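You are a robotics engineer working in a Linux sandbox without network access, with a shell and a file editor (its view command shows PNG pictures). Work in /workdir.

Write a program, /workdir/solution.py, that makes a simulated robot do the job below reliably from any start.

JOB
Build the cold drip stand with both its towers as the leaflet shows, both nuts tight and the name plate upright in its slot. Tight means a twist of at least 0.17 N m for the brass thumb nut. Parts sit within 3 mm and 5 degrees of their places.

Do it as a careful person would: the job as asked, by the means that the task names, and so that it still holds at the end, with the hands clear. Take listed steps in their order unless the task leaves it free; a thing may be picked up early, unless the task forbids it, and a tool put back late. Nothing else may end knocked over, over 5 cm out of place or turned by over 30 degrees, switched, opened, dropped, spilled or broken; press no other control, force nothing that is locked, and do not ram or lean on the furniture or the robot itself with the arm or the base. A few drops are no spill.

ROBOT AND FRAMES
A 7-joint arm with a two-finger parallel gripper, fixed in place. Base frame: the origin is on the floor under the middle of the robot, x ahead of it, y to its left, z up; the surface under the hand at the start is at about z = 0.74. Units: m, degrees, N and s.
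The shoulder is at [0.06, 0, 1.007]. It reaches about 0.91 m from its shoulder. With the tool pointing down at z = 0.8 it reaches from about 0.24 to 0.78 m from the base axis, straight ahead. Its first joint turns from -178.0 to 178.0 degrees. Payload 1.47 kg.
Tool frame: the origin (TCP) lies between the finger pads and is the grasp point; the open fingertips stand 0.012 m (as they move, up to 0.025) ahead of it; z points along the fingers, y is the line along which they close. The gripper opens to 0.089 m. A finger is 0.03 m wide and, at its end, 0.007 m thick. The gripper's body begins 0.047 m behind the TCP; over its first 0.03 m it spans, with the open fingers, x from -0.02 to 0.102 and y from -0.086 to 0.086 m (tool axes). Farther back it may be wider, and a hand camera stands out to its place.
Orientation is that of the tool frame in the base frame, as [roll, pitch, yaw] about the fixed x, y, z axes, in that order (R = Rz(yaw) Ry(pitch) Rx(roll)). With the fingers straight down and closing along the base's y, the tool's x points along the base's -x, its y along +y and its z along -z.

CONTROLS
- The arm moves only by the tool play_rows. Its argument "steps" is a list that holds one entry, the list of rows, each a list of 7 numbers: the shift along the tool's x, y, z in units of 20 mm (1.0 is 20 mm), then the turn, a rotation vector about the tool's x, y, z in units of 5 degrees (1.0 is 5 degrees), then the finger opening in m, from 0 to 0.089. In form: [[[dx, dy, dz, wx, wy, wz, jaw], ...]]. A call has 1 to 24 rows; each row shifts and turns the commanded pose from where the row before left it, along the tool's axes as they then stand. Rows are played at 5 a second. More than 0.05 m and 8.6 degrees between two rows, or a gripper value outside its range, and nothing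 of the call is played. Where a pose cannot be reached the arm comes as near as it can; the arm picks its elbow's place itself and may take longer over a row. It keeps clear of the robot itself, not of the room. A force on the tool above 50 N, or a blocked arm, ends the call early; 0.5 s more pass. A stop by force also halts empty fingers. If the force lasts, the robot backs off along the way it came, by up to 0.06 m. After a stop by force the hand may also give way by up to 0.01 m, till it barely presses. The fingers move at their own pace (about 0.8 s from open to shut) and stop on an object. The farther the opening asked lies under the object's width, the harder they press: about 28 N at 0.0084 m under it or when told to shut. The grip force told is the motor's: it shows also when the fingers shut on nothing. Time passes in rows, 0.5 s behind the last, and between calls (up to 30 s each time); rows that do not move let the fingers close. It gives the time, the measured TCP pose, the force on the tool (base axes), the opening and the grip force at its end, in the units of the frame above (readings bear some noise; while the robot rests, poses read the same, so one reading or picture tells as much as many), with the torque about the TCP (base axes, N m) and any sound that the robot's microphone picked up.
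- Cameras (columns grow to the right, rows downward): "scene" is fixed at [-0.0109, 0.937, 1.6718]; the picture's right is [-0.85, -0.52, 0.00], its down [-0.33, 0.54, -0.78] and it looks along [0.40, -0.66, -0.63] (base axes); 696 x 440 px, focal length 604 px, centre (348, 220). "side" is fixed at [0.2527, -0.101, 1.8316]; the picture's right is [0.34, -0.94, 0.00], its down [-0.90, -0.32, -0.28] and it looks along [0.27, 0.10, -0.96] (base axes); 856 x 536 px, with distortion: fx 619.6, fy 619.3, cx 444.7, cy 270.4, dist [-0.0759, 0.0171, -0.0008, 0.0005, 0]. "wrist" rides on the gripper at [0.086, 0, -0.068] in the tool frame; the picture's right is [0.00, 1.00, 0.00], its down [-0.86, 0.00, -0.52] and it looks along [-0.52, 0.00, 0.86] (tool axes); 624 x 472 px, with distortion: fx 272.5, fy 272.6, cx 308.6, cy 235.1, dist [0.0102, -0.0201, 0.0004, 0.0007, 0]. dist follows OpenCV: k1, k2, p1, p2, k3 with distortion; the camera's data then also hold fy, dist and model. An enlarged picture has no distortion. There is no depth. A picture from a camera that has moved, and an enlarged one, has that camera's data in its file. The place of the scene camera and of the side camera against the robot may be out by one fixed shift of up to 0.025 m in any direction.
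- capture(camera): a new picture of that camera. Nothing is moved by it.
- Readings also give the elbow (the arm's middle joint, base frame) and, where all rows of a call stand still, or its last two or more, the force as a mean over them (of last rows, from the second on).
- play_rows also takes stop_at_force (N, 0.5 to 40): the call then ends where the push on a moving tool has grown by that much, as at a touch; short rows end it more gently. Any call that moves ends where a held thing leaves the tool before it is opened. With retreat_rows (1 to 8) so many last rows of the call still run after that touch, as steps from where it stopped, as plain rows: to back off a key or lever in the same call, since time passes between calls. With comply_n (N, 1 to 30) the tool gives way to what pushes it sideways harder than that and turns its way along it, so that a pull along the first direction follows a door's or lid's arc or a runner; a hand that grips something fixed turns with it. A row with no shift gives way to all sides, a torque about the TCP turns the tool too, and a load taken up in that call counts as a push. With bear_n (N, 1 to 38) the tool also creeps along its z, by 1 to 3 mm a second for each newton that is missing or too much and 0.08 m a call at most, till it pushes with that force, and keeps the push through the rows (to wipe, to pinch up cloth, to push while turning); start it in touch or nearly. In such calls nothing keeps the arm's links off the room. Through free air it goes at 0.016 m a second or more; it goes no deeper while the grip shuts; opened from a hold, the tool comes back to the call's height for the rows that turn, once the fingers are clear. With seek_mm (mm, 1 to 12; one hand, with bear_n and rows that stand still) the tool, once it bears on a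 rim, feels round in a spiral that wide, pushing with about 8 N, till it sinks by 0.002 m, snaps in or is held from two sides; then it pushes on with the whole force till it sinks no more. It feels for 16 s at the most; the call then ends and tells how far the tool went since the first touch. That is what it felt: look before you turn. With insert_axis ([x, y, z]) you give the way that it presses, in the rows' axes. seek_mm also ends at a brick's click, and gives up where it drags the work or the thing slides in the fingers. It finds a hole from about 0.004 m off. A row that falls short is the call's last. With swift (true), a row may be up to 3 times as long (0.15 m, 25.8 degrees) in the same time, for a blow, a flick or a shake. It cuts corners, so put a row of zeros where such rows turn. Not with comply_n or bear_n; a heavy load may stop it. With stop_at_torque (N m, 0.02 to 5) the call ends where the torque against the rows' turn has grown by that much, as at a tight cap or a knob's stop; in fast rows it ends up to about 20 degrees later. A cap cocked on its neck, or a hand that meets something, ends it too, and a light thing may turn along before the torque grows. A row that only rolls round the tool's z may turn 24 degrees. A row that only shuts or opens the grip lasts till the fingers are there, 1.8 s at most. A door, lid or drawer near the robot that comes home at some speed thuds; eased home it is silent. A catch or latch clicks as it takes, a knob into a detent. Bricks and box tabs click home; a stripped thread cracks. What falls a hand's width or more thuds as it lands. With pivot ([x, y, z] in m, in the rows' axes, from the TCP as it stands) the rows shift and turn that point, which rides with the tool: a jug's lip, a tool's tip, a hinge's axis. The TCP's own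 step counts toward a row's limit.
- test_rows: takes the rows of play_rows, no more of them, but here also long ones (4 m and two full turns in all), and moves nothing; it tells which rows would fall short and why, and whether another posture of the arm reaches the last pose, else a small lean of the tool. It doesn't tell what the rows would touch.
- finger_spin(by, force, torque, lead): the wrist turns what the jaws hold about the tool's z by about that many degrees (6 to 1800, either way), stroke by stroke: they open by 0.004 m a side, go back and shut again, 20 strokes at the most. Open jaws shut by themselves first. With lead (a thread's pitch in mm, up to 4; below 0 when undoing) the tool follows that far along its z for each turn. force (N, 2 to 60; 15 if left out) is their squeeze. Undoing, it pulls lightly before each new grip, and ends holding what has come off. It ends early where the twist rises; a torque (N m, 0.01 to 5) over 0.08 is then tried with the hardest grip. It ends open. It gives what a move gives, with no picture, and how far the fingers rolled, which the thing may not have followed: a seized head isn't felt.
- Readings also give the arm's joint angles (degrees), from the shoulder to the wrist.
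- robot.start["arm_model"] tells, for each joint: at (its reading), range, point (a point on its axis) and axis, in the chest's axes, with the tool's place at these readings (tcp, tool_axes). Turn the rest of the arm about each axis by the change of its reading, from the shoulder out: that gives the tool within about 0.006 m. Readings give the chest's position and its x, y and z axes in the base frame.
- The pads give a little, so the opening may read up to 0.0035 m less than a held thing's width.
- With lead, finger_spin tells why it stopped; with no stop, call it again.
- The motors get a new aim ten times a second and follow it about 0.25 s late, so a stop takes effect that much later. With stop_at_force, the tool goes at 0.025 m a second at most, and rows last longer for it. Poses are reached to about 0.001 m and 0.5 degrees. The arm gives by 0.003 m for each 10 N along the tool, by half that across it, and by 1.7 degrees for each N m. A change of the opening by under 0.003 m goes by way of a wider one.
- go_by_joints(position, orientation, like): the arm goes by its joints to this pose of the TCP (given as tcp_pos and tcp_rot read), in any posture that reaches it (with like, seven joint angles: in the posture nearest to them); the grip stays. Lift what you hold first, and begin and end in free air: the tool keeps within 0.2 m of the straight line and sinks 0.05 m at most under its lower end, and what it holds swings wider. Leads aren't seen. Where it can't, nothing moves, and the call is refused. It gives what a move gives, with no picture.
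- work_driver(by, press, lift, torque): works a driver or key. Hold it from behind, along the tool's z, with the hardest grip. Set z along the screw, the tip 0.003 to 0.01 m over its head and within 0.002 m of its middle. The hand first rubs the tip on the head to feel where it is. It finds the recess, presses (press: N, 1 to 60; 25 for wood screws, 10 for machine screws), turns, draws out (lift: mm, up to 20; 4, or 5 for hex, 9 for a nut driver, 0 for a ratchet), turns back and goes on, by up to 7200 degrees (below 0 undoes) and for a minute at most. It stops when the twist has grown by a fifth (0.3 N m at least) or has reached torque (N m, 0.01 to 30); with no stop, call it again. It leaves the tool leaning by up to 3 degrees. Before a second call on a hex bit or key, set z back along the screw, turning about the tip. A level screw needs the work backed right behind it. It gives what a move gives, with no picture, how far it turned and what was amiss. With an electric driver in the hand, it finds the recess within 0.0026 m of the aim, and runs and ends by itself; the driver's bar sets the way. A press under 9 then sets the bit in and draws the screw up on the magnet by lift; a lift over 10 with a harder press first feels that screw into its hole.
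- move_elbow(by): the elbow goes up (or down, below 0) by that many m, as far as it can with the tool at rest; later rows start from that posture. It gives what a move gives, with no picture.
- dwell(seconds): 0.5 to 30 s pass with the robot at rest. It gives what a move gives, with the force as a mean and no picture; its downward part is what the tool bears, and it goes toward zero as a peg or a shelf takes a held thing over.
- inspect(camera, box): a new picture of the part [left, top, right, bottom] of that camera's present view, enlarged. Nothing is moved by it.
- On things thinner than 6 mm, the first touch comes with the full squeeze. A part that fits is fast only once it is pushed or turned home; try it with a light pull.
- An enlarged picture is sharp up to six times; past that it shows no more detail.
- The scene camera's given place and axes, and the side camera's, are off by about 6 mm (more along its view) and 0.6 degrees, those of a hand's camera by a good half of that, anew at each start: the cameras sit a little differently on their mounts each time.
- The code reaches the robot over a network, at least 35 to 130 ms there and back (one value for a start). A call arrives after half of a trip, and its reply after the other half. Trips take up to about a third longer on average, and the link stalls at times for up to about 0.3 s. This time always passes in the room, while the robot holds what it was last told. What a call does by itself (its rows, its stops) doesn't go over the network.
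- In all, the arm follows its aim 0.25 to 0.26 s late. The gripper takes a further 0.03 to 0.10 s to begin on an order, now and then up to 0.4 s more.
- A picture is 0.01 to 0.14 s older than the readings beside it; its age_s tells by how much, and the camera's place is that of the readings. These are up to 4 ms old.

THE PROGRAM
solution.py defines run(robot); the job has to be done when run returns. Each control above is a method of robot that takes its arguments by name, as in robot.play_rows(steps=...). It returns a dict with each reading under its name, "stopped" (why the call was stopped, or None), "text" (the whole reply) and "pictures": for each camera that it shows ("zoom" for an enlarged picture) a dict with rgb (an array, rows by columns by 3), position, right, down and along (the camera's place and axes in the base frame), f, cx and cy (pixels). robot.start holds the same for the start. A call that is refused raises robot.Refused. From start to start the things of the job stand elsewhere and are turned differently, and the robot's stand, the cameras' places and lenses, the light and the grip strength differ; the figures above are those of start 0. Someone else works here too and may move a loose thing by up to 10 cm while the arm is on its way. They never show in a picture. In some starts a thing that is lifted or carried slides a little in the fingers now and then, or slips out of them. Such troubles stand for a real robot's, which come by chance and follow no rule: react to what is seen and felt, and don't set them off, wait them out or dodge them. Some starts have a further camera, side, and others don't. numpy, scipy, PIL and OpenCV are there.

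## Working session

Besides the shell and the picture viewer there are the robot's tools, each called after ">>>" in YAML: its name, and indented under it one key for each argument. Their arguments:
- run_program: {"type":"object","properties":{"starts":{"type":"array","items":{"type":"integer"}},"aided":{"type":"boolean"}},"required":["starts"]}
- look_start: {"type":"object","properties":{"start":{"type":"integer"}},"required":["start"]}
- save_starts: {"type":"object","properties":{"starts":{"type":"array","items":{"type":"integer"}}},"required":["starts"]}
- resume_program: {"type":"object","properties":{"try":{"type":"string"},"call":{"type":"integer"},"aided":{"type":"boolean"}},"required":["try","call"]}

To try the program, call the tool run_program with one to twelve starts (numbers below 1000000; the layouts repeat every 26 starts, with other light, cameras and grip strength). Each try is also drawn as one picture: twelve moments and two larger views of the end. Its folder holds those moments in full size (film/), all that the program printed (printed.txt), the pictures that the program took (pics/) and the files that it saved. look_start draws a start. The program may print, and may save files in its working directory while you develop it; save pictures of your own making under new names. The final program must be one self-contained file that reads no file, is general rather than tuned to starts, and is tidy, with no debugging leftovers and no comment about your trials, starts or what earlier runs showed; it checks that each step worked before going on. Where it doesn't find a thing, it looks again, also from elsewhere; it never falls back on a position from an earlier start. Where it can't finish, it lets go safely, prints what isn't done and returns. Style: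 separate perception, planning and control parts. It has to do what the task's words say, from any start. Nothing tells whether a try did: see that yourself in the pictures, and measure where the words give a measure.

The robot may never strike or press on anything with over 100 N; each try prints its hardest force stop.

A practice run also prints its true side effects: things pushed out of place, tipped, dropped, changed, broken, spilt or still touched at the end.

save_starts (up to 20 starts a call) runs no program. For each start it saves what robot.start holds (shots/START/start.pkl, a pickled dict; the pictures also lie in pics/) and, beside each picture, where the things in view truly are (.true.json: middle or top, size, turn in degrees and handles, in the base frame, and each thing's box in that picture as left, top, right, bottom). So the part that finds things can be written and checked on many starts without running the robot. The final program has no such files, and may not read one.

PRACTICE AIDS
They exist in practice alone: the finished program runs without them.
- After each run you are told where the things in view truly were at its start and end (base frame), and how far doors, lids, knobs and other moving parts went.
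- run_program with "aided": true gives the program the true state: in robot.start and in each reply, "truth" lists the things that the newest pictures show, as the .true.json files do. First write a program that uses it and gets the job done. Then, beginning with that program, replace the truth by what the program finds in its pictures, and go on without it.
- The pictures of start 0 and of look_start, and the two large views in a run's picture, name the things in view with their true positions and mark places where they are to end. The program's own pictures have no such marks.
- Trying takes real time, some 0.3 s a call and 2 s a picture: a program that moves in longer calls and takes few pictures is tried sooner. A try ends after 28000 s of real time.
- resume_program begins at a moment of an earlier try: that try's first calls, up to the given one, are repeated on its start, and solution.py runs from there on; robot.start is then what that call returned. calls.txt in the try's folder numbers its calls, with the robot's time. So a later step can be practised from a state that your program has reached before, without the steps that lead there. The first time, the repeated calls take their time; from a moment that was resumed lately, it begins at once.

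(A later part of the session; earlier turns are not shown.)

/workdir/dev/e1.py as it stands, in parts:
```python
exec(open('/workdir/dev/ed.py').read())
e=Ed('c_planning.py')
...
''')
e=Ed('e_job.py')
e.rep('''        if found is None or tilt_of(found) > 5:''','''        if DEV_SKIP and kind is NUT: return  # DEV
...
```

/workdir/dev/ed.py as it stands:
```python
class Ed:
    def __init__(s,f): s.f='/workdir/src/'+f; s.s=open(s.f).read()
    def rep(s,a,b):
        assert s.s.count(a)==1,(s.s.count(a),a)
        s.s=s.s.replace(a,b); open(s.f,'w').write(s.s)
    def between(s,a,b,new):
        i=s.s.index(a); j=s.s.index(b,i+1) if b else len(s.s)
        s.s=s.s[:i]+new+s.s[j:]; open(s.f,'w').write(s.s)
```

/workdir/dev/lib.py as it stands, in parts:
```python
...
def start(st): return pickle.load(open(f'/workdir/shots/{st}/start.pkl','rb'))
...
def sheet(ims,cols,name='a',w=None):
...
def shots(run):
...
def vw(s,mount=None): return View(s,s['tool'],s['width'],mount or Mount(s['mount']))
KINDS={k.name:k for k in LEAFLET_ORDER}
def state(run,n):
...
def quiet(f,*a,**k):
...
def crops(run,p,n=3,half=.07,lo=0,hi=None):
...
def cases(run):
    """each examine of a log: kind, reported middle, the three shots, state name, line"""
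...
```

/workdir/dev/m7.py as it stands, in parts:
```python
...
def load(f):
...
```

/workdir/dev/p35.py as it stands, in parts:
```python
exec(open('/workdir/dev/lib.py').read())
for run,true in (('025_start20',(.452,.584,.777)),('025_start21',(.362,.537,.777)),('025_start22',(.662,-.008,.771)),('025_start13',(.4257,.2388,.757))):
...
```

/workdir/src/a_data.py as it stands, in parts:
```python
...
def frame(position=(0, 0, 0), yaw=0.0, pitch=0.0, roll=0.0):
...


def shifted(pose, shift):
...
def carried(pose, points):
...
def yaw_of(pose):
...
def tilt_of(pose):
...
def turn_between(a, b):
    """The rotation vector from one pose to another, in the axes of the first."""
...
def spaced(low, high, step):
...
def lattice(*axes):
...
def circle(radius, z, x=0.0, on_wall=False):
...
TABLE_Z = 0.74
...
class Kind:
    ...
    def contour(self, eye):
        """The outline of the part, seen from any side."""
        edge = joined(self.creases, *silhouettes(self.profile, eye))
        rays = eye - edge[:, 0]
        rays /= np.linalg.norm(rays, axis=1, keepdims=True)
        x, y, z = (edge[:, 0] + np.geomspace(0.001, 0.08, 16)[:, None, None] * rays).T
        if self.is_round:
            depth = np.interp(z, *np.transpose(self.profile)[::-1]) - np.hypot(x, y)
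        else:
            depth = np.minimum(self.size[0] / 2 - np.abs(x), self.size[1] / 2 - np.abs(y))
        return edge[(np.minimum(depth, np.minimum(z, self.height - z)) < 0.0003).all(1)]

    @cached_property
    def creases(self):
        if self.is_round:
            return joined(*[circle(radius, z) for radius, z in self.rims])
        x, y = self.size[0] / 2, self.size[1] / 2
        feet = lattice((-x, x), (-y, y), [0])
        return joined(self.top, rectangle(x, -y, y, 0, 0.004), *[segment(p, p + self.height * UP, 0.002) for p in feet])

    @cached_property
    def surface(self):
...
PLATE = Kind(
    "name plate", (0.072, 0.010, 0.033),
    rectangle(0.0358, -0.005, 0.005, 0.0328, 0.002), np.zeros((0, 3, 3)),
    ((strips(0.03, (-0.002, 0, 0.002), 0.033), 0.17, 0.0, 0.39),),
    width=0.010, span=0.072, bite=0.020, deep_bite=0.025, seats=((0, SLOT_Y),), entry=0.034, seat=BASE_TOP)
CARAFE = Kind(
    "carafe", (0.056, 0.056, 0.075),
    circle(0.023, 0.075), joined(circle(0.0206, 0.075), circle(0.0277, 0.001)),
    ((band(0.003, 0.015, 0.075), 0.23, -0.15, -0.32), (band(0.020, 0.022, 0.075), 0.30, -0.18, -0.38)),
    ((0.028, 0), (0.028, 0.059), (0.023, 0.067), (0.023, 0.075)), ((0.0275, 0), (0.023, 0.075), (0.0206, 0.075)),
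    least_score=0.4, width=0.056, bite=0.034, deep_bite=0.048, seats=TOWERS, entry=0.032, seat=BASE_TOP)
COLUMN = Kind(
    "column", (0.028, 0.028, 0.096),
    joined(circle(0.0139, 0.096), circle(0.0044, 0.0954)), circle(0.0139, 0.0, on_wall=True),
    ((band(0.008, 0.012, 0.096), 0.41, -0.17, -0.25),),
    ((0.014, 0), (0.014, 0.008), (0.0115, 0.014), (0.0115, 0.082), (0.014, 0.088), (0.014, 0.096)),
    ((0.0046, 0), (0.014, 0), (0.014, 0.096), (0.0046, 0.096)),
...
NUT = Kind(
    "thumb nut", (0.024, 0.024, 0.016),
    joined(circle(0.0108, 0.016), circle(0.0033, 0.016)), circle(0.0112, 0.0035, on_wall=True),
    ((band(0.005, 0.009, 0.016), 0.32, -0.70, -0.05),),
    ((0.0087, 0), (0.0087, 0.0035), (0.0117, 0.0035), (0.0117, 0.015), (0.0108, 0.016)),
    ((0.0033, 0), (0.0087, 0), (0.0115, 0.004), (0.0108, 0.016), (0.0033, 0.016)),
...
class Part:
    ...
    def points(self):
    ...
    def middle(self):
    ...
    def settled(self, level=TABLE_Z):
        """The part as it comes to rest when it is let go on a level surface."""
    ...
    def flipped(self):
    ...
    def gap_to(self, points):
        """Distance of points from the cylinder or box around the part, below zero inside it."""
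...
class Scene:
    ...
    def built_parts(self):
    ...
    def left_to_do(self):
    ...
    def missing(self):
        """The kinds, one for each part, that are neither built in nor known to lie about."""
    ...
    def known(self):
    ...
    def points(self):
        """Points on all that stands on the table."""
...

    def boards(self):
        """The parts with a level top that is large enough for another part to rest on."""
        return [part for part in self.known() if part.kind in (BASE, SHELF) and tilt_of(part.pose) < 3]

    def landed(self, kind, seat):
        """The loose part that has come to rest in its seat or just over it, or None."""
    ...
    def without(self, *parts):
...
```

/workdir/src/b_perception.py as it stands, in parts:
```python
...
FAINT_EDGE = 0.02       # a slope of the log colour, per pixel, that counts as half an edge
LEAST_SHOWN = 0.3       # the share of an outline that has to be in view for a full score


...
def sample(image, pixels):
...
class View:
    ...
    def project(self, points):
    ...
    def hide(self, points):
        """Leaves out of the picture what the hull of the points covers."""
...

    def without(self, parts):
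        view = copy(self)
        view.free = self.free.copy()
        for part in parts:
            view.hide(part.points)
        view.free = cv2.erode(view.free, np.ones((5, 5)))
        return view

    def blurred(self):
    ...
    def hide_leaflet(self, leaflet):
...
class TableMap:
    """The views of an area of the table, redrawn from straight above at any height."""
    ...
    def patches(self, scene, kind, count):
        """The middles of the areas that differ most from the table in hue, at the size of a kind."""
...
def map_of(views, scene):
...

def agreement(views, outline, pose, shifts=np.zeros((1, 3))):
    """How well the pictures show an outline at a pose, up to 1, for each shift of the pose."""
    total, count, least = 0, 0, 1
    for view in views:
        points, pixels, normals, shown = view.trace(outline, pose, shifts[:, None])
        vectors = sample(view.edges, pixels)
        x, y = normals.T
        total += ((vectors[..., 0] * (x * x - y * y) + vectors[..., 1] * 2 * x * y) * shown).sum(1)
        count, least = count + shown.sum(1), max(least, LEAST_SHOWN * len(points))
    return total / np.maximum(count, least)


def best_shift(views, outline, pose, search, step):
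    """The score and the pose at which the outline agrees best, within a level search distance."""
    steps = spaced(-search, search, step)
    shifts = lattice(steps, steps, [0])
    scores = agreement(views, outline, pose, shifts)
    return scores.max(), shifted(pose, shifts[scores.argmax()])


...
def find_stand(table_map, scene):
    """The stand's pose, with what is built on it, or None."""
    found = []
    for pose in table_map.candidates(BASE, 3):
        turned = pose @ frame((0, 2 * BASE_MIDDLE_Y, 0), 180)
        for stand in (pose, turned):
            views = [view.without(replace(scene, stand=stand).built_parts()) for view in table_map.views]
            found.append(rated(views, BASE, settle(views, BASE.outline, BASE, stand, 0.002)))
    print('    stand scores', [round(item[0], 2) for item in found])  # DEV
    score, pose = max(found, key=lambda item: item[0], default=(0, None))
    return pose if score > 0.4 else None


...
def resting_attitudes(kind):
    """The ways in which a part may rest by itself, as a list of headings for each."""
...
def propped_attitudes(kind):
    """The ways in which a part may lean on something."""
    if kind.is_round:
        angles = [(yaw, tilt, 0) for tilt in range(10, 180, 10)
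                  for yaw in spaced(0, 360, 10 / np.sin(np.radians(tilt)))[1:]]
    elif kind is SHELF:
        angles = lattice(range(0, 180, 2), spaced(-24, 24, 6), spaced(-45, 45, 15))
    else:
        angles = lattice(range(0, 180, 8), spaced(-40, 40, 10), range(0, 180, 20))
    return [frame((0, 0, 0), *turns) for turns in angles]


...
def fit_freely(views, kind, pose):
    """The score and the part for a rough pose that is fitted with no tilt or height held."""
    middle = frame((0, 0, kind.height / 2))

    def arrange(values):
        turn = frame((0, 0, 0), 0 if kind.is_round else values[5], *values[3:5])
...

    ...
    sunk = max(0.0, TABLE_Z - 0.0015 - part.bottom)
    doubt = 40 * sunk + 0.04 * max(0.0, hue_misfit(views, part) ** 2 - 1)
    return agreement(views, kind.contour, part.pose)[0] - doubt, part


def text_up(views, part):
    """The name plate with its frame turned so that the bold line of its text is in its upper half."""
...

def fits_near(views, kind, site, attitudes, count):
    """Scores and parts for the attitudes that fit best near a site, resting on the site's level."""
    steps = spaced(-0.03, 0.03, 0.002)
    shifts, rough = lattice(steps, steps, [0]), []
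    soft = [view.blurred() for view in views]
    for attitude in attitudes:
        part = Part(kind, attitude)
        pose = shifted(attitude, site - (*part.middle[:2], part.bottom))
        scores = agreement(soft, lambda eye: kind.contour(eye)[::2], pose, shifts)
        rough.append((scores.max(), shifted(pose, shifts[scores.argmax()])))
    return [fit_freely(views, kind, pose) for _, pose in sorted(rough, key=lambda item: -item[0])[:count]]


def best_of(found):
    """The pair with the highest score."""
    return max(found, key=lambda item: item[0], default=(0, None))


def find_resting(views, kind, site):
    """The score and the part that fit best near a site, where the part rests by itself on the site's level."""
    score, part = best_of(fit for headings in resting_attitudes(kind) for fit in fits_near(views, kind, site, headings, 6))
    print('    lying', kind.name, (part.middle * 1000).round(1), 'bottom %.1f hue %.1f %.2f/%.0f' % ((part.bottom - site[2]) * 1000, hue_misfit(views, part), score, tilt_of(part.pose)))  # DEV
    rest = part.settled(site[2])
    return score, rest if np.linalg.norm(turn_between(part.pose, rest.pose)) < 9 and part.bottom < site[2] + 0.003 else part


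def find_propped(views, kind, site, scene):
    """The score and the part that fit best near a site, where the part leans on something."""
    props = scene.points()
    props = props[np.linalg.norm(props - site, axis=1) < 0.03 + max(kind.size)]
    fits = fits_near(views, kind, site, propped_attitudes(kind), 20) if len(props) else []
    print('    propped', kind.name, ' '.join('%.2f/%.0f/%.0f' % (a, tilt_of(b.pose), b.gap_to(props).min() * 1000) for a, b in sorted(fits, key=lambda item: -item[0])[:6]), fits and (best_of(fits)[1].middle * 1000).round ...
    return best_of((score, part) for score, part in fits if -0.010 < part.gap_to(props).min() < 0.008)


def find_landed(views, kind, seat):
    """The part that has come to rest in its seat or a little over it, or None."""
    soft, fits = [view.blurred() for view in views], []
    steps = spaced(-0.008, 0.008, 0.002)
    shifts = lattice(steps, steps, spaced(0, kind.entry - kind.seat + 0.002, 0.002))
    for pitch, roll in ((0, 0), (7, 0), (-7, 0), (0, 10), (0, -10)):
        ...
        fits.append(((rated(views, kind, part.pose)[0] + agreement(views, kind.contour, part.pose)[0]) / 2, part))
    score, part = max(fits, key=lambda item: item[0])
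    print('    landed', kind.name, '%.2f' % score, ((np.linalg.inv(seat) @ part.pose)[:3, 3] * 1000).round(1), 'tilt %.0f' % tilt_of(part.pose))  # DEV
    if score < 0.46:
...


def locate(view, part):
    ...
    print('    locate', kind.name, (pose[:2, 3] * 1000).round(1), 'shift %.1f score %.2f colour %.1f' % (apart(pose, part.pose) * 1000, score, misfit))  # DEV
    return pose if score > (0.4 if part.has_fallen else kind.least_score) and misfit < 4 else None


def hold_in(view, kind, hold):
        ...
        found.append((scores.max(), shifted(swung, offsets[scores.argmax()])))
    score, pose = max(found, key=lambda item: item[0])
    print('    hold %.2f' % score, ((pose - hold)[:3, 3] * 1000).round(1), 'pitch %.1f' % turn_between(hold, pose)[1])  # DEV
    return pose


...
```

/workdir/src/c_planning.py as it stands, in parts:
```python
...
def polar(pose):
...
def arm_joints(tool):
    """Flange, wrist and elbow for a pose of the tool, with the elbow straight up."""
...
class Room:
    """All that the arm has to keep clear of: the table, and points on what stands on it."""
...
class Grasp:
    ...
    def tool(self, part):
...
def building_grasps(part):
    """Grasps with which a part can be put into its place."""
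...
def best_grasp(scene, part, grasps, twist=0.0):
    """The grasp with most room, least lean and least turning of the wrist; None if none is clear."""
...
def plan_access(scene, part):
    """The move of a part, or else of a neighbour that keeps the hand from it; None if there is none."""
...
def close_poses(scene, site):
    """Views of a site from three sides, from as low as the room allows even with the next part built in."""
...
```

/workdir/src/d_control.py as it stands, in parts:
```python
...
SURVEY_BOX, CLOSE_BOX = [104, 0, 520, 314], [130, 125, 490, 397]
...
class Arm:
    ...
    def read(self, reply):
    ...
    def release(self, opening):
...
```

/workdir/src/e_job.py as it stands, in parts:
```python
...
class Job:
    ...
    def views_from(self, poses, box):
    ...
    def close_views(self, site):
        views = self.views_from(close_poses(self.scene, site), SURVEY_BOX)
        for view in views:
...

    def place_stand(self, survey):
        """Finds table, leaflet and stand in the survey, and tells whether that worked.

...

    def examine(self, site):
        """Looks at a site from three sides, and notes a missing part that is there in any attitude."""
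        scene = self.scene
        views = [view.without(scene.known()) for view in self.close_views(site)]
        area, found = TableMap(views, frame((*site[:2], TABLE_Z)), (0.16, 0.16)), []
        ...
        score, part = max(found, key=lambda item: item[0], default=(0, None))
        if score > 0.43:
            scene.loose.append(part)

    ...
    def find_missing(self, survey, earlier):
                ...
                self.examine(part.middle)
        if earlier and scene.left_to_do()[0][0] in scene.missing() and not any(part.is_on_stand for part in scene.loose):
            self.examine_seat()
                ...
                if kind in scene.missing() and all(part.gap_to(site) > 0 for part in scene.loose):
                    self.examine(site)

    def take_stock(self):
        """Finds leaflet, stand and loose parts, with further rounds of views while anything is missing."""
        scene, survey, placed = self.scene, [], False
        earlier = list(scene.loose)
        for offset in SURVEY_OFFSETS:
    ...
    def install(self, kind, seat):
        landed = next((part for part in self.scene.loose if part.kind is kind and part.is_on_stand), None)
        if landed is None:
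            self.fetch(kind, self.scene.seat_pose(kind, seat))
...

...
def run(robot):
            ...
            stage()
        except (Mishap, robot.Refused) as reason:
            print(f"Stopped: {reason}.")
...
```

```bash
cd /workdir; cat > /tmp/e4.py <<'EOF'
exec(open('/workdir/dev/ed.py').read())
e=Ed('a_data.py')
e.between('''        x, y, z = (edge[:, 0] + np.geomspace''','''    @cached_property
    def creases''','''        return edge[(self.depth(edge[:, 0] + np.geomspace(0.001, 0.08, 16)[:, None, None] * rays) < 0.0003).all(0)]

    def depth(self, points):
        """How deep points lie inside the part, below zero outside it."""
        x, y, z = np.moveaxis(points, -1, 0)
        if self.is_round:
            depth = np.interp(z, *np.transpose(self.profile)[::-1]) - np.hypot(x, y)
        else:
            depth = np.minimum(self.size[0] / 2 - np.abs(x), self.size[1] / 2 - np.abs(y))
        return np.minimum(depth, np.minimum(z, self.height - z))

''')
e.rep('''    def boards(self):''','''    def gap_round(self, part):
        """The distance of a part from all that stands on the table, below zero where they would overlap."""
        inside = max(other.kind.depth(carried(np.linalg.inv(other.pose), part.middle)) for other in self.known())
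        return -max(inside, part.kind.depth(carried(np.linalg.inv(part.pose), self.points())).max())

    def boards(self):''')
e=Ed('b_perception.py')
e.rep('''    def without(self, parts):
        view = copy(self)
        view.free = self.free.copy()
        for part in parts:
            view.hide(part.points)
''','''    def without(self, parts, leaflet=None):
        view = copy(self)
        view.free = self.free.copy()
        for part in parts:
            view.hide(part.points)
        if leaflet is not None:
            view.hide_leaflet(leaflet)
''')
e.rep("lattice(range(0, 180, 2), spaced(-24, 24, 6), spaced(-45, 45, 15))","lattice(range(0, 180, 3), spaced(-24, 24, 6), spaced(-40, 40, 20))")
e.between('def fits_near(','def find_landed(','''def fits_near(views, kind, site, attitudes, count):
    """Scores and parts for the attitudes that fit best near a site, with their lowest points at its level."""
    steps = spaced(-0.03, 0.03, 0.002)
    shifts, rough = lattice(steps, steps, [0]), []
    soft, stride = [view.blurred() for view in views], max(2, len(kind.creases) // 100)
    for attitude in attitudes:
        part = Part(kind, attitude)
        pose = shifted(attitude, np.subtract(site, (*part.middle[:2], part.bottom)))
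        scores = agreement(soft, lambda eye: kind.contour(eye)[::stride], pose, shifts)
        rough.append((scores.max(), shifted(pose, shifts[scores.argmax()])))
    return [fit_freely(views, kind, pose) for _, pose in sorted(rough, key=lambda item: -item[0])[:count]]


def best_of(found):
    """The pair with the highest score."""
    return max(found, key=lambda item: item[0], default=(0, None))


def find_resting(views, scene, kind, site):
    """The score and the part that fit best near a site, where the part rests by itself on the site's level."""
    views = [view.without([part for part in scene.known() if part.top > site[2] + 0.002], scene.leaflet) for view in views]
    found = []
    for headings in resting_attitudes(kind):
        for score, part in fits_near(views, kind, site, headings, 6):
            rest = part.settled(site[2])
            rests = np.linalg.norm(turn_between(part.pose, rest.pose)) < 9 and part.bottom < site[2] + 0.003
            if scene.gap_round(part) > -0.006:
                found.append((score, rest if rests else part))
    return best_of(found)


def find_propped(views, scene, kind, site):
    """The score and the part that fit best near a site, where the part leans on something."""
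    if np.linalg.norm(scene.points() - site, axis=1).min() > 0.03 + max(kind.size) / 2:
        return 0, None
    views = [view.without([part for part in scene.known() if part not in scene.boards() or part.is_on_stand]) for view in views]
    return best_of((score - 0.04, part) for score, part in fits_near(views, kind, site, propped_attitudes(kind), 20)
                   if abs(scene.gap_round(part)) < 0.006)


def identify(views, scene, kind, site):
    """The score and the part that fit best near a site: on the table, on a board, or leaning on something."""
    x, y, _ = site
    levels = [TABLE_Z] + [board.top for board in scene.boards() if board.gap_to((x, y, board.top)) < 0.01]
    found = [find_resting(views, scene, kind, (x, y, level)) for level in levels]
    if best_of(found)[0] < 0.75:
        found.append(find_propped(views, scene, kind, (x, y, TABLE_Z)))
    print('    lying', kind.name, (np.array(site) * 1000).round(1), ' | '.join('%.2f/%.0f %s' % (a, tilt_of(b.pose), (b.middle * 1000).round()) if b else '-' for a, b in found))  # DEV
    score, part = best_of(found)
    if score > 0 and kind is PLATE:
        part = text_up(views, part)
    if score > 0 and kind is COLUMN and tilt_of(part.pose) > 100:
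        part = part.flipped()
    return score, part


def site_on_boards(views, scene, kind):
    """The middle of what looks most like a part of the kind that rests on the base or the shelf, or None."""
    found = []
    for board in scene.boards():
        length, breadth, height = board.kind.size
        grid = lattice(*[spaced(0.029 - extent / 2, extent / 2 - 0.029, 0.058) for extent in (length, breadth)], [height])
        for site in carried(board.pose, grid):
            showing = [view for view in views if sample(view.free, view.project(site[None]))[0] > 0.99]
            found += [find_resting(showing[:4], scene, kind, site)] if showing else []
    print('    boards', kind.name, ' | '.join('%.2f/%.0f %s' % (a, tilt_of(b.pose), (b.middle * 1000).round()) for a, b in sorted(found, key=lambda item: -item[0])[:3] if b))  # DEV
    score, part = best_of(found)
    return part.middle if score > 0.25 else None


''')
e.rep("    score, pose = max(found, key=lambda item: item[0], default=(0, None))\n    return pose if score > 0.4 else None","    score, pose = best_of(found)\n    return pose if score > 0.4 else None")
e.rep("    score, part = max(fits, key=lambda item: item[0])\n    print('    landed'","    score, part = best_of(fits)\n    print('    landed'")
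e.rep("    score, pose = max(found, key=lambda item: item[0])\n    print('    hold","    score, pose = best_of(found)\n    print('    hold")
e.rep("kind.least_score) and misfit < 4 else None","kind.least_score) and misfit < (4 if score < 0.8 else 8) else None")
e.rep("[part for part in scene.known() if part not in scene.boards() or part.is_on_stand]","scene.built_parts() + scene.loose")
e.rep('''def best_of(found):
    """The pair with the highest score."""
    return max(found, key=lambda item: item[0], default=(0, None))


''','')
e.rep('''def best_shift(''','''def best_of(found):
    """The pair with the highest score."""
    return max(found, key=lambda item: item[0], default=(0, None))


def best_shift(''')
e=Ed('e_job.py')
e.between('''        views = self.views_from(close_poses(self.scene, site), SURVEY_BOX)''','    def place_stand(','''        return self.views_from(close_poses(self.scene, site), SURVEY_BOX)

''')
e.between('''        views = [view.without(scene.known()) for view in self.close_views(site)]''','''        if score > 0.43:''','''        views, found = self.close_views(site), []
        area = TableMap([view.without(scene.known(), scene.leaflet) for view in views], frame((*site[:2], TABLE_Z)), (0.16, 0.16))
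        for kind in set(scene.missing()):
            middles = [middle for middle in area.patches(scene, kind, 1) if np.hypot(*(middle - site)[:2]) > 0.012]
            found += [identify(views, scene, kind, middle) for middle in [site] + middles]
        score, part = best_of(found)
''')
e.rep("        if earlier and scene.left_to_do()[0][0] in scene.missing() and not any(part.is_on_stand for part in scene.loose):","        if earlier and scene.left_to_do()[0][0] in scene.missing() and not scene.landed(*scene.left_to_do()[0]):")
e.rep('''                    self.examine(site)

    def take_stock''','''                    self.examine(site)
            site = site_on_boards(survey, scene, kind) if earlier and kind in scene.missing() else None
            if site is not None:
                self.examine(site)

    def take_stock''')
e.rep("        landed = next((part for part in self.scene.loose if part.kind is kind and part.is_on_stand), None)\n","        landed = self.scene.landed(kind, seat)\n")
e.rep("        except (Mishap, robot.Refused) as reason:","        except Exception as reason:\n            if not isinstance(reason, Mishap): import traceback; traceback.print_exc(file=sys.stdout)  # DEV")
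EOF
python3 /tmp/e4.py; cat > dev/p36.py <<'EOF'
exec(open('/workdir/dev/lib.py').read())
out=[]
for run in sys.argv[2:]:
    S=shots(run); seen=set()
    for c in cases(run):
        if c['m'] is None: continue
        key=(c['kind'].name,*(c['site']*100).round())
        if key in seen: continue
        seen.add(key); kind=c['kind']
        T=[(np.array(x['centre']),x['tilt']) for s in S[c['shot']-2:c['shot']+1] for x in s['truth'] or [] if x['name'].split()[-1]==dict(shelf='bridge').get(kind.name,kind.name.split()[-1])]
        sc=state(run,c['m']); sc.stand=state(run,'0').stand
        if any(p.kind is kind for p in sc.loose) and kind not in sc.missing(): sc.loose=[p for p in sc.loose if p.kind is not kind or np.linalg.norm(p.middle-c['site'])>.12]
        V=[vw(s) for s in S[c['shot']-2:c['shot']+1]]
        t=time.time(); (s,p),o=quiet(identify,V,sc,kind,c['site'])
        old=c['line'].split()[4]; tr=''
        if T and p: d,tl=min((np.linalg.norm(x-p.middle),tl) for x,tl in T); tr='true d%.0f tilt %.0f'%(d*1000,tl)
        print(run[9:],c['m'],c['shot'],kind.name.split()[-1],'old',old,'new',re.sub(r' ?\[.*?\]','',o.split('\n')[0].split(']',1)[1]),tr,'%.0fs'%(time.time()-t),flush=True)
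EOF
(python3 dev/p36.py x 025_start{19,20,21,12,14,16} > /tmp/a.txt 2>&1 &  python3 dev/p36.py x 025_start{23,17,18,22,25,13} > /tmp/b.txt 2>&1; wait); cat /tmp/a.txt /tmp/b.txt | wc -l
```

```text
90
```

```bash
cd /workdir; cat > /tmp/f.py <<'EOF'
import re
n=0
for l in open('/tmp/a.txt').readlines()+open('/tmp/b.txt').readlines():
    g=re.search(r'old (\S+)/(\d+) new (.*?)(true d(\d+) tilt (\d+))? ?(\d+)s',l)
    if not g: print(l.rstrip()); continue
    new=max([(float(a),int(b)) for a,b in re.findall(r'(-?[\d.]+)/(\d+)',g[3])],default=(0,0))
    same=abs(new[0]-float(g[1]))<.05 and (abs(new[1]-int(g[2]))<10 or abs(new[1]+int(g[2])-180)<10)
    good=not g[4] or (int(g[5])<4 and (abs(int(g[6])-new[1])<7 or 'column' in l))
    if (same and good and new[0]>.55) or (max(new[0],float(g[1]))<.3): n+=1
    else: print(l.rstrip())
print(n,'unremarkable')
EOF
python3 /tmp/f.py
```

```text
20 m4 98 glass old 0.54/3 new  - | 0.55/43 true d1 tilt 44 11s
20 m8 170 glass old 0.53/10 new  - | 0.56/43 true d1 tilt 44 10s
21 m9 174 glass old 0.39/96 new  0.29/0 | 0.60/108 true d1 tilt 108 10s
21 m10 232 glass old 0.36/94 new  0.30/90 | 0.59/108 true d1 tilt 108 10s
Traceback (most recent call last):
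  File "/workdir/dev/p36.py", line 11, in <module>
    sc=state(run,c['m']); sc.stand=state(run,'0').stand
                                   ~~~~~^^^^^^^^^
  File "<string>", line 30, in state
FileNotFoundError: [Errno 2] No such file or directory: '/workdir/runs/025_start12/state_0.pkl'
23 m10 209 basket old 0.51/84 new  0.72/83 | - true d0 tilt 84 2s
17 m3 64 carafe old 0.68/88 new  0.77/90 true d1 tilt 90 2s
18 m2 60 column old 0.30/89 new  0.30/90 | - true d201 tilt 90 2s
22 m7 154 glass old 0.15/1 new  0.17/90 | 0.56/63 true d1 tilt 65 10s
22 m7 188 glass old 0.16/1 new  0.15/90 | 0.56/64 true d1 tilt 65 10s
25 m6 139 glass old 0.53/89 new  0.53/90 | 0.54/89 true d1 tilt 90 10s
13 m3 73 carafe old 0.73/90 new  - | -  9s
13 m3 73 valve old 0.32/177 new  0.77/0 true d1 tilt 0 2s
72 unremarkable
```

```bash
cd /workdir; sed -i "s/state(run,'0').stand/state(run,'1').stand/" dev/p36.py; (python3 dev/p36.py x 025_start{12,14,16} > /tmp/a.txt 2>&1 &  cat > dev/p37.py <<'EOF'
exec(open('/workdir/dev/lib.py').read())
run='025_start13'; c=[c for c in cases(run) if c['shot']==73 and c['kind'] is CARAFE][0]
sc=state(run,'m3'); print(c['site']*1000,[(p.kind.name,(p.middle*1000).round()) for p in sc.loose if p.gap_to(c['site'])<.05])
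print([l.strip() for l in open(f'runs/{run}/printed.txt') if 'found drip' in l or 'lying drip' in l][-8:])
run='025_start16'; S=shots(run); sc=state(run,'m1'); sh=[i for i,s in enumerate(S) if s['t']>pickle.load(open(f'runs/{run}/state_m1.pkl','rb'))['t']][0]
V=[vw(s) for s in S[sh:sh+8]]; map_of(V,sc)
t=time.time(); site=site_on_boards(V,sc,NUT); print(time.time()-t, (carried(np.linalg.inv(sc.stand),site)*1000).round())
V=[vw(s) for s in S[sh+11:sh+14]]
s,p=identify(V,sc,NUT,site); print((carried(np.linalg.inv(sc.stand),p.middle)*1000).round(), p.bottom)
sc.loose.append(p); m=plan_access(sc,p); print(m and (np.array(polar(m.grasp.tool(m.part))),np.array(polar(m.release)),m.grasp.width))
sheet(crops(run,p.middle,3,.05,sh+8,sh+14),3)
EOF
python3 dev/p37.py; wait); : > /tmp/b.txt; python3 /tmp/f.py
```

```text
[612.1 194.7 768.2] [('filter basket', array([603., 133., 762.])), ('drip valve', array([642., 231., 754.]))]
['found drip valve [145. 455.] 0.90 True', 'found drip valve [611. 207.] 0.84 False', 'lying drip valve [610.3 206.1 754.5] bottom -0.6 hue 0.2 0.77/2 0.68/178 0.08/90 0.08/91 0.07/90 0.07/92 0.04/92', 'lying drip valve [627.3 200.2 753.7] bottom -2.2 hue 1.1 0.32/177 0.29/4 -0.61/88 -0.62/87 -0.63/90 -0.93/90 -0.95/92', 'found drip valve [611. 207.] 0.86 True', 'found drip valve [145. 455.] 0.85 True', 'found drip valve [145. 455.] 0.88 True', 'found drip valve [611. 207.] 0.83 True']
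    boards thumb nut 0.77/90 [480. 291. 776.] | 0.76/90 [421. 352. 776.] | 0.58/90 [552. 285. 884.]
31.85652732849121 [ 54. -22.  36.]
    lying thumb nut [480.4 290.6 775.7] -3.08/90 [448. 260. 752.] | 0.55/90 [453. 294. 776.] | -0.03/53 [494. 321. 884.] | -
[ 33. -39.  36.] 0.764
None
16 m1 51 nut old 0.41/93 new  0.41/90 | - | 0.05/97  8s
16 m1 54 nut old -0.26/89 new  0.40/90 | -0.02/73  6s
16 m1 68 nut old 0.41/93 new  0.41/90 | 0.73/90 | -0.00/87  7s
16 m1 85 nut old 0.41/94 new  0.41/90 | - | 0.05/81  8s
14 unremarkable
```

```bash
cd /workdir; cat > /tmp/e5.py <<'EOF'
exec(open('/workdir/dev/ed.py').read())
e=Ed('b_perception.py')
e.rep("LEAST_SHOWN = 0.3       # the share of an outline that has to be in view for a full score\n","")
e.rep('''def agreement(views, outline, pose, shifts=np.zeros((1, 3))):
    """How well the pictures show an outline at a pose, up to 1, for each shift of the pose."""''','''def agreement(views, outline, pose, shifts=np.zeros((1, 3)), least_shown=0.3):
    """How well the pictures show an outline at a pose, up to 1, for each shift of the pose.

    For a full score, the shares of the outline that are in the views have to add up to the least shown.
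    """''')
e.rep("LEAST_SHOWN * len(points)","least_shown * len(points)")
e.rep("return agreement(views, kind.contour, part.pose)[0] - doubt, part","return agreement(views, kind.contour, part.pose, least_shown=1.5)[0] - doubt, part")
e.rep("kind.contour(eye)[::stride], pose, shifts)","kind.contour(eye)[::stride], pose, shifts, least_shown=1.5)")
EOF
python3 /tmp/e5.py; sed -i 1,4d dev/p37.py; sed -i "1i exec(open('/workdir/dev/lib.py').read())" dev/p37.py; sed -i 's/S\[sh+11:sh+14\]/S[66:69]/; s/sh+8,sh+14/66,69/' dev/p37.py; python3 dev/p37.py
(python3 dev/p36.py x 025_start{19,20,21,12,14,16} > /tmp/a.txt 2>&1 &  python3 dev/p36.py x 025_start{23,17,18,22,25,13} > /tmp/b.txt 2>&1; wait); python3 /tmp/f.py
```

```text
    boards thumb nut 0.58/90 [552. 285. 884.] | 0.32/90 [471. 296. 776.] | 0.18/90 [336. 375. 776.]
29.24724555015564 [109.  25. 144.]
    lying thumb nut [551.7 285.2 883.7] 0.09/90 [549. 314. 752.] | -0.13/53 [550. 306. 776.] | 0.16/0 [552. 282. 880.] | -0.07/94 [563. 316. 754.]
[111.  22. 140.] 0.872
(array([ 0.57, 29.81,  0.  , -0.  , -0.  ]), array([ 0.67, 28.83,  0.  , -0.  , -0.  ]), 0.024)
20 m4 98 glass old 0.54/3 new  - | 0.55/43 true d1 tilt 44 10s
20 m8 170 glass old 0.53/10 new  - | 0.56/43 true d1 tilt 44 10s
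21 m9 174 glass old 0.39/96 new  0.29/0 | 0.60/108 true d1 tilt 108 10s
21 m10 232 glass old 0.36/94 new  0.30/90 | 0.59/108 true d1 tilt 108 10s
16 m1 51 nut old 0.41/93 new  0.13/90 | 0.08/90 | 0.05/97  8s
16 m1 68 nut old 0.41/93 new  0.14/90 | 0.13/90 | -0.00/87  8s
16 m1 85 nut old 0.41/94 new  0.19/90 | 0.02/90 | 0.05/81  8s
23 m10 209 basket old 0.51/84 new  0.72/83 | - true d0 tilt 84 2s
17 m3 64 carafe old 0.77/91 new  0.66/90 | - true d1 tilt 90 2s
18 m2 60 column old 0.30/89 new  0.30/90 | - true d201 tilt 90 2s
22 m7 154 glass old 0.15/1 new  0.17/90 | 0.56/63 true d1 tilt 65 10s
22 m7 188 glass old 0.16/1 new  0.15/90 | 0.56/64 true d1 tilt 65 10s
25 m6 139 glass old 0.53/89 new  0.53/90 | 0.54/89 true d1 tilt 90 10s
13 m3 73 carafe old 0.73/90 new  - | -  10s
13 m3 73 valve old 0.32/177 new  0.77/0 true d1 tilt 0 2s
87 unremarkable
```

```bash
cd /workdir; cp /tmp/f.py dev/f36.py; cat > dev/p38.py <<'EOF'
exec(open('/workdir/dev/lib.py').read())
f='/workdir/dev/awk.pkl'
if not os.path.exists(f):
    D=[]
    for run,m,sh in (('025_start20','m4',98),('025_start21','m9',174),('025_start22','m7',154),('025_start13','m5',124),('025_start17',None,None)):
        S=shots(run); C=cases(run)
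        c=[c for c in C if c['shot']==sh][0] if sh else [c for c in C if c['site'][0]>.8][0]
        sc=state(run,c['m']); (s,p),_=quiet(identify,[vw(s) for s in S[c['shot']-2:c['shot']+1]],sc,c['kind'],c['site'])
        D.append((run,c['m'],p.kind.name,p.pose))
    run='025_start16'; S=shots(run); sc=state(run,'m1'); sh=[i for i,s in enumerate(S) if s['t']>pickle.load(open(f'runs/{run}/state_m1.pkl','rb'))['t']][0]
    s,p=find_resting([vw(s) for s in S[sh:sh+11]],sc,NUT,(.552,.285,.872)); D.append((run,'m1',NUT.name,p.pose))
    pickle.dump(D,open(f,'wb'))
for run,m,name,pose in pickle.load(open(f,'rb')):
    sc=state(run,m); p=Part(KINDS[name],pose); sc.loose.append(p); print(run,m,name,(p.middle*1000).round(),'tilt %.0f'%tilt_of(pose))
    for i in range(4):
        if best_grasp(sc,p,building_grasps(p)): print('    can be built'); break
        t=time.time(); mv=plan_access(sc,p)
        if mv is None: print('    NO MOVE'); break
        q=Part(mv.part.kind,mv.release@mv.grasp.hold).settled()
        print('    move',q.kind.name,np.array(polar(mv.grasp.tool(mv.part))).round(1),'w %.0f'%(mv.grasp.width*1000),'->',np.array(polar(mv.release)).round(1),'tilt %.0f'%tilt_of(q.pose),'%.0fs'%(time.time()-t))
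        sc.loose.remove(mv.part); sc.loose.append(q); p=q if mv.part is p else p
EOF
python3 dev/p38.py
```

```text
025_start20 m4 brew glass [452. 585. 778.] tilt 43
    move brew glass [ 0.7 56.2  1.1 30.  -0. ] w 56 -> [ 0.6 75.8 89.6 30.  -0. ] tilt 90 0s
    move brew glass [  0.6  80.7  84.7 -28.   -0. ] w 56 -> [ 0.6 76.5 91.5 62.  -0. ] tilt 0 0s
    can be built
025_start21 m9 brew glass [362. 537. 776.] tilt 108
    move brew glass [  0.6  60.  -15.1   0.   -0. ] w 56 -> [ 0.6 74.7 87.5  0.  -0. ] tilt 90 0s
    move brew glass [  0.6  74.1  88.  -28.   -0. ] w 56 -> [  0.6  75.6 -91.6  62.   -0. ] tilt 0 0s
    can be built
025_start22 m7 brew glass [663.  -8. 772.] tilt 63
    move brew glass [ 0.6 -0.8 -2.1 30.  -0. ] w 56 -> [  0.6   5.3 -89.4  30.   -0. ] tilt 90 0s
    move brew glass [  0.6   3.4 -77.2 -26.2  22.4] w 56 -> [  0.6 -10.7  91.5  62.   -0. ] tilt 0 0s
    can be built
025_start13 m5 shelf [426. 239. 757.] tilt 25
    move shelf [ 0.4 32.9 12.1 15.5 -0. ] w 45 -> [  0.3  29.1  12.  -10.   -0. ] tilt 0 0s
    can be built
025_start17 m3 carafe [ 825. -407.  768.] tilt 90
    move carafe [  0.9 -27.6 -20.6  55.   -0. ] w 56 -> [  0.6   8.2 -91.6  55.   -0. ] tilt 90 0s
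    move carafe [  0.6   4.9 -88.3 -28.   -0. ] w 56 -> [  0.6   8.1 -91.5  62.   -0. ] tilt 0 0s
    can be built
025_start16 m1 thumb nut [552. 285. 884.] tilt 90
    move thumb nut [  0.6  30.2  20.3 -15.   -0. ] w 23 -> [  0.4  37.3 -92.7  65.   -0. ] tilt 0 0s
    can be built
```

```bash
cd /workdir; cat dev/callno.py; grep -n "met something" runs/025_start*/printed.txt | cut -c1-100; L=$(grep -n "met something" runs/025_start18/printed.txt | head -1 | cut -d: -f1); sed -n "$((L-12)),$((L))p" runs/025_start18/printed.txt | cut -c1-170; grep "lying water" runs/025_start18/printed.txt | cut -c1-110 | tail -4
```

```text
import sys,pickle
run=sys.argv[1]
for n in sys.argv[2:]:
    t=pickle.load(open(f'/workdir/runs/{run}/state_{n}.pkl','rb'))['t']
    print(n,t,[l.strip() for l in open(f'/workdir/runs/{run}/calls.txt') if l[0].isdigit() and abs(float(l.split()[1])-t)<.35])
runs/025_start18/printed.txt:1191:Looking again: the fingers met something beside the water tank.
runs/025_start18/printed.txt:1250:Looking again: the fingers met something beside the water tank.
    centred [ 0.  -0.3 -0.2]
   _play2      t1517 n1 [ 516.7 -286.7  990.2] err [ 0.   0.  -0.1] F [0.1, 0.0, -0.2] w 67.4/0 J3 29 J7 -117  
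   _play2      t1519 n5 [ 516.2 -285.7 1038.6] err [-0.5  1.  -0.5] F [-0.1, -0.1, 0.7] w 67.4/0 J3 29 J7 -118  
   shot 229
    seat water tank [0.2 0.1] free [0.1 0.1 0.1] tilt 0.1 scores 0.83 0.83
== step 17 water tank t 1518.6 cpu 189
  move water tank [ 686. -221.  768.] tilt 90 [  0.63 -20.36  19.1   15.    -0.  ] -> [  0.62 -16.69 -90.47  15.    -0.  ]
   _play2      t1523 n19 [ 651.1 -220.   837.3] err [-1.2 -0.1  0.4] F [0.1, -0.4, 0.1] w 71.5/0 J3 17 J7 -18  
   shot 230
    locate water tank [ 686.2 -220.9] shift 0.3 score 0.64 colour 0.0
   _play2      t1524 n2 [ 653.2 -220.3  823.6] err [ 1.  -0.4  0.7] F [-0.4, 0.4, 1.0] w 71.5/0 J3 16 J7 -17  
   _play2      t1526 n7 [ 664.9 -223.7  823. ] err [12.7 -3.8 40.2] F [-0.9, 1.2, -0.7] w 71.5/0 J3 15 J7 -17 stopped in row 6: the arm was blocked (forearm on something 
Looking again: the fingers met something beside the water tank.
    lying water tank [ 657.4 -220.   767.9] bottom -0.2 hue 0.2 0.72/90 0.72/90 0.72/90 0.53/91 0.37/91 0.24/3
    lying water tank [ 657.4 -219.8  768.2] bottom 0.1 hue 0.2 0.72/90 0.71/90 0.71/90 0.52/90 0.42/90 0.24/38
    lying water tank [ 657.5 -220.1  768.1] bottom 0.1 hue 0.2 0.72/90 0.72/90 0.72/90 0.54/90 0.43/88 0.25/38
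```

```bash
cd /workdir; grep -c "blocked" runs/0{17,21,22,23,25}*/printed.txt | grep -v ":0"; grep -n "^[0-9]* *152[4-6]" runs/025_start18/calls.txt | cut -c1-220; grep -A4 "met something" runs/025_start18/printed.txt | head -3 | cut -c1-150; grep -B7 "met something" runs/025_start18/printed.txt | tail -8 | cut -c1-150 | grep -v shot; cat > dev/p39.py <<'EOF'
exec(open('/workdir/dev/lib.py').read())
run='025_start18'; d=pickle.load(open(f'runs/{run}/state_m11.pkl','rb')); sc=state(run,'m11'); tool=d['tool']
print('stand',sc.stand[:3,3],yaw_of(sc.stand),[ (k.name,s) for k,s in sc.built[-2:]])
fl,wr,el=arm_joints(tool); neck=tool[:3,3]-.17*tool[:3,2]; print(tool[:3,3],neck,fl,wr,el)
P=Room(sc).points
for a,b in((neck,fl),(fl,wr),(wr,el)):
    s=np.clip((P-a)@(b-a)/np.sum((b-a)**2),0,1); D=np.linalg.norm(P-a-s[:,None]*(b-a),axis=1); i=D.argmin(); print('%.3f'%D[i],'share %.2f'%s[i],P[i].round(3).tolist())
print(start(0)['arm_model'])
EOF
python3 dev/p39.py | cut -c1-1500
```

```text
runs/025_start18/printed.txt:2
865:865 1524.5 s play_rows
866:866 1526.4 s play_rows
Looking again: the fingers met something beside the water tank.
!! mishap m11 t 1526.4
   _play2      t1527 n1 [ 665.4 -223.8  823.8] err [ 0.5 -0.1  0.8] F [0.2, -0.5, -0.5] w 83.5/0 J3 15 J7 -17  
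== step 17 water tank t 1602.6 cpu 201
  move water tank [ 686. -220.  768.] tilt 90 [  0.63 -20.35  19.25  15.    -0.  ] -> [  0.62 -16.69 -90.47  15.    -0.  ]
   _play2      t1611 n21 [ 650.6 -220.1  835.2] err [-1.7 -0.4 -1.7] F [0.7, 0.0, 0.7] w 71.5/0 J3 18 J7 -17  
    locate water tank [ 686.2 -220.6] shift 0.3 score 0.63 colour 0.0
   _play2      t1612 n2 [ 652.1 -220.   822.6] err [-0.1 -0.3 -0.3] F [-0.2, 0.1, -0.4] w 71.5/0 J3 18 J7 -16  
   _play2      t1614 n7 [ 666.6 -223.   824.5] err [14.4 -3.3 41.7] F [0.3, 0.3, 0.1] w 71.5/0 J3 17 J7 -16 stopped in row 6: the arm was blocked (for
Looking again: the fingers met something beside the water tank.
stand [ 0.52 -0.33  0.74] -89.77545282107378 [('drip valve', (0.043, 0)), ('water tank', (-0.043, 0))]
[ 0.66 -0.22  0.82] [ 0.61 -0.22  0.99] [ 0.59 -0.22  1.06] [ 0.53 -0.18  1.04] [ 0.25 -0.07  1.22]
0.085 share 0.45 [0.5400000214576721, -0.27000001072883606, 1.0]
0.084 share 0.64 [0.527999997138977, -0.26100000739097595, 1.0]
0.087 share 0.00 [0.5199999809265137, -0.2590000033378601, 1.0]
{'at': [-48.7, -1.18, -1.37, 107.72, 0.02, 73.45, 129.86], 'range': [[-175.0, 175.0], [-116.0, 118.0], [-175.0, 175.0], [-3.0, 181.0], [-175.0, 175.0], [-95.0, 178.0], [-175.0, 175.0]], 'point': [[0.06, 0.0, 0.0], [0.06, 0.0, 0.0], [0.056, 0.0045, 0.2929], [0.0897, -0.0357, 0.294], [0.3146, -0.3044, 0.2708], [0.3146, -0.3044, 0.2708], [0.3634, -0.3627, 0.1738]], 'axis': [[0.0, 0.0, 1.0], [0.7513, 0.6599, 0.0], [-0.0136, 0.0155, 0.9998], [0.7669, 0.6418, 0.0005], [0.6153, -0.7351, -0.2846], [0.767, 0.6417, 0.0008], [0.0008, 0.0003, -1.0]], 'slides': [False, False, False, False, False, False, False], 'tcp': [0.3636, -0.3626, 0.024], 'tool_axes': [[-1.0, -0.0009, -0.0008], [-0.0009, 1.0, 0.0003], [0.0008, 0.0003, -1.0]]}
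```

```bash
cd /workdir; cat > dev/p40.py <<'EOF'
exec(open('/workdir/dev/lib.py').read())
ims=[]
for st,cam in ((0,'scene'),(0,'side'),(3,'scene'),(7,'scene'),(11,'scene'),(5,'side')):
    s=start(st); am=s['arm_model']
    if cam not in s['pictures']: continue
    pic=s['pictures'][cam]; C=np.array([0,0,1.007])
    A=np.stack([pic['right'],pic['down'],pic['along']],1)
    def pr(P):
        l=(np.atleast_2d(P)+C-pic['position'])@A; return l[:,:2]/l[:,2:]*pic['f']+(pic['cx'],pic['cy'])
    w=np.array(am['point'][5]); ax=np.array(am['axis'][5]); f=np.array(am['axis'][4]); k=4
    im=cv2.resize(pic['rgb'],None,fx=k,fy=k,interpolation=cv2.INTER_CUBIC)
    for d in np.arange(-.12,.121,.02): cv2.circle(im,tuple(np.int32(pr(w+d*ax)[0]*k)),5,(255,0,0) if d>0.001 else (0,0,255) if d<-.001 else (0,255,0),-1)
    for d in np.arange(.05,.31,.05): cv2.circle(im,tuple(np.int32(pr(w-d*f)[0]*k)),5,(255,255,0),-1)
    u=pr(w-.05*f)[0]*k; sc=pic['f']*k/np.linalg.norm(w+C-pic['position'])
    ims.append(cv2.resize(cv2.getRectSubPix(im,(int(.5*sc),)*2,tuple(map(float,u))),(450,450)))
sheet(ims,3)
EOF
python3 dev/p40.py
```

```text
(no output)
```

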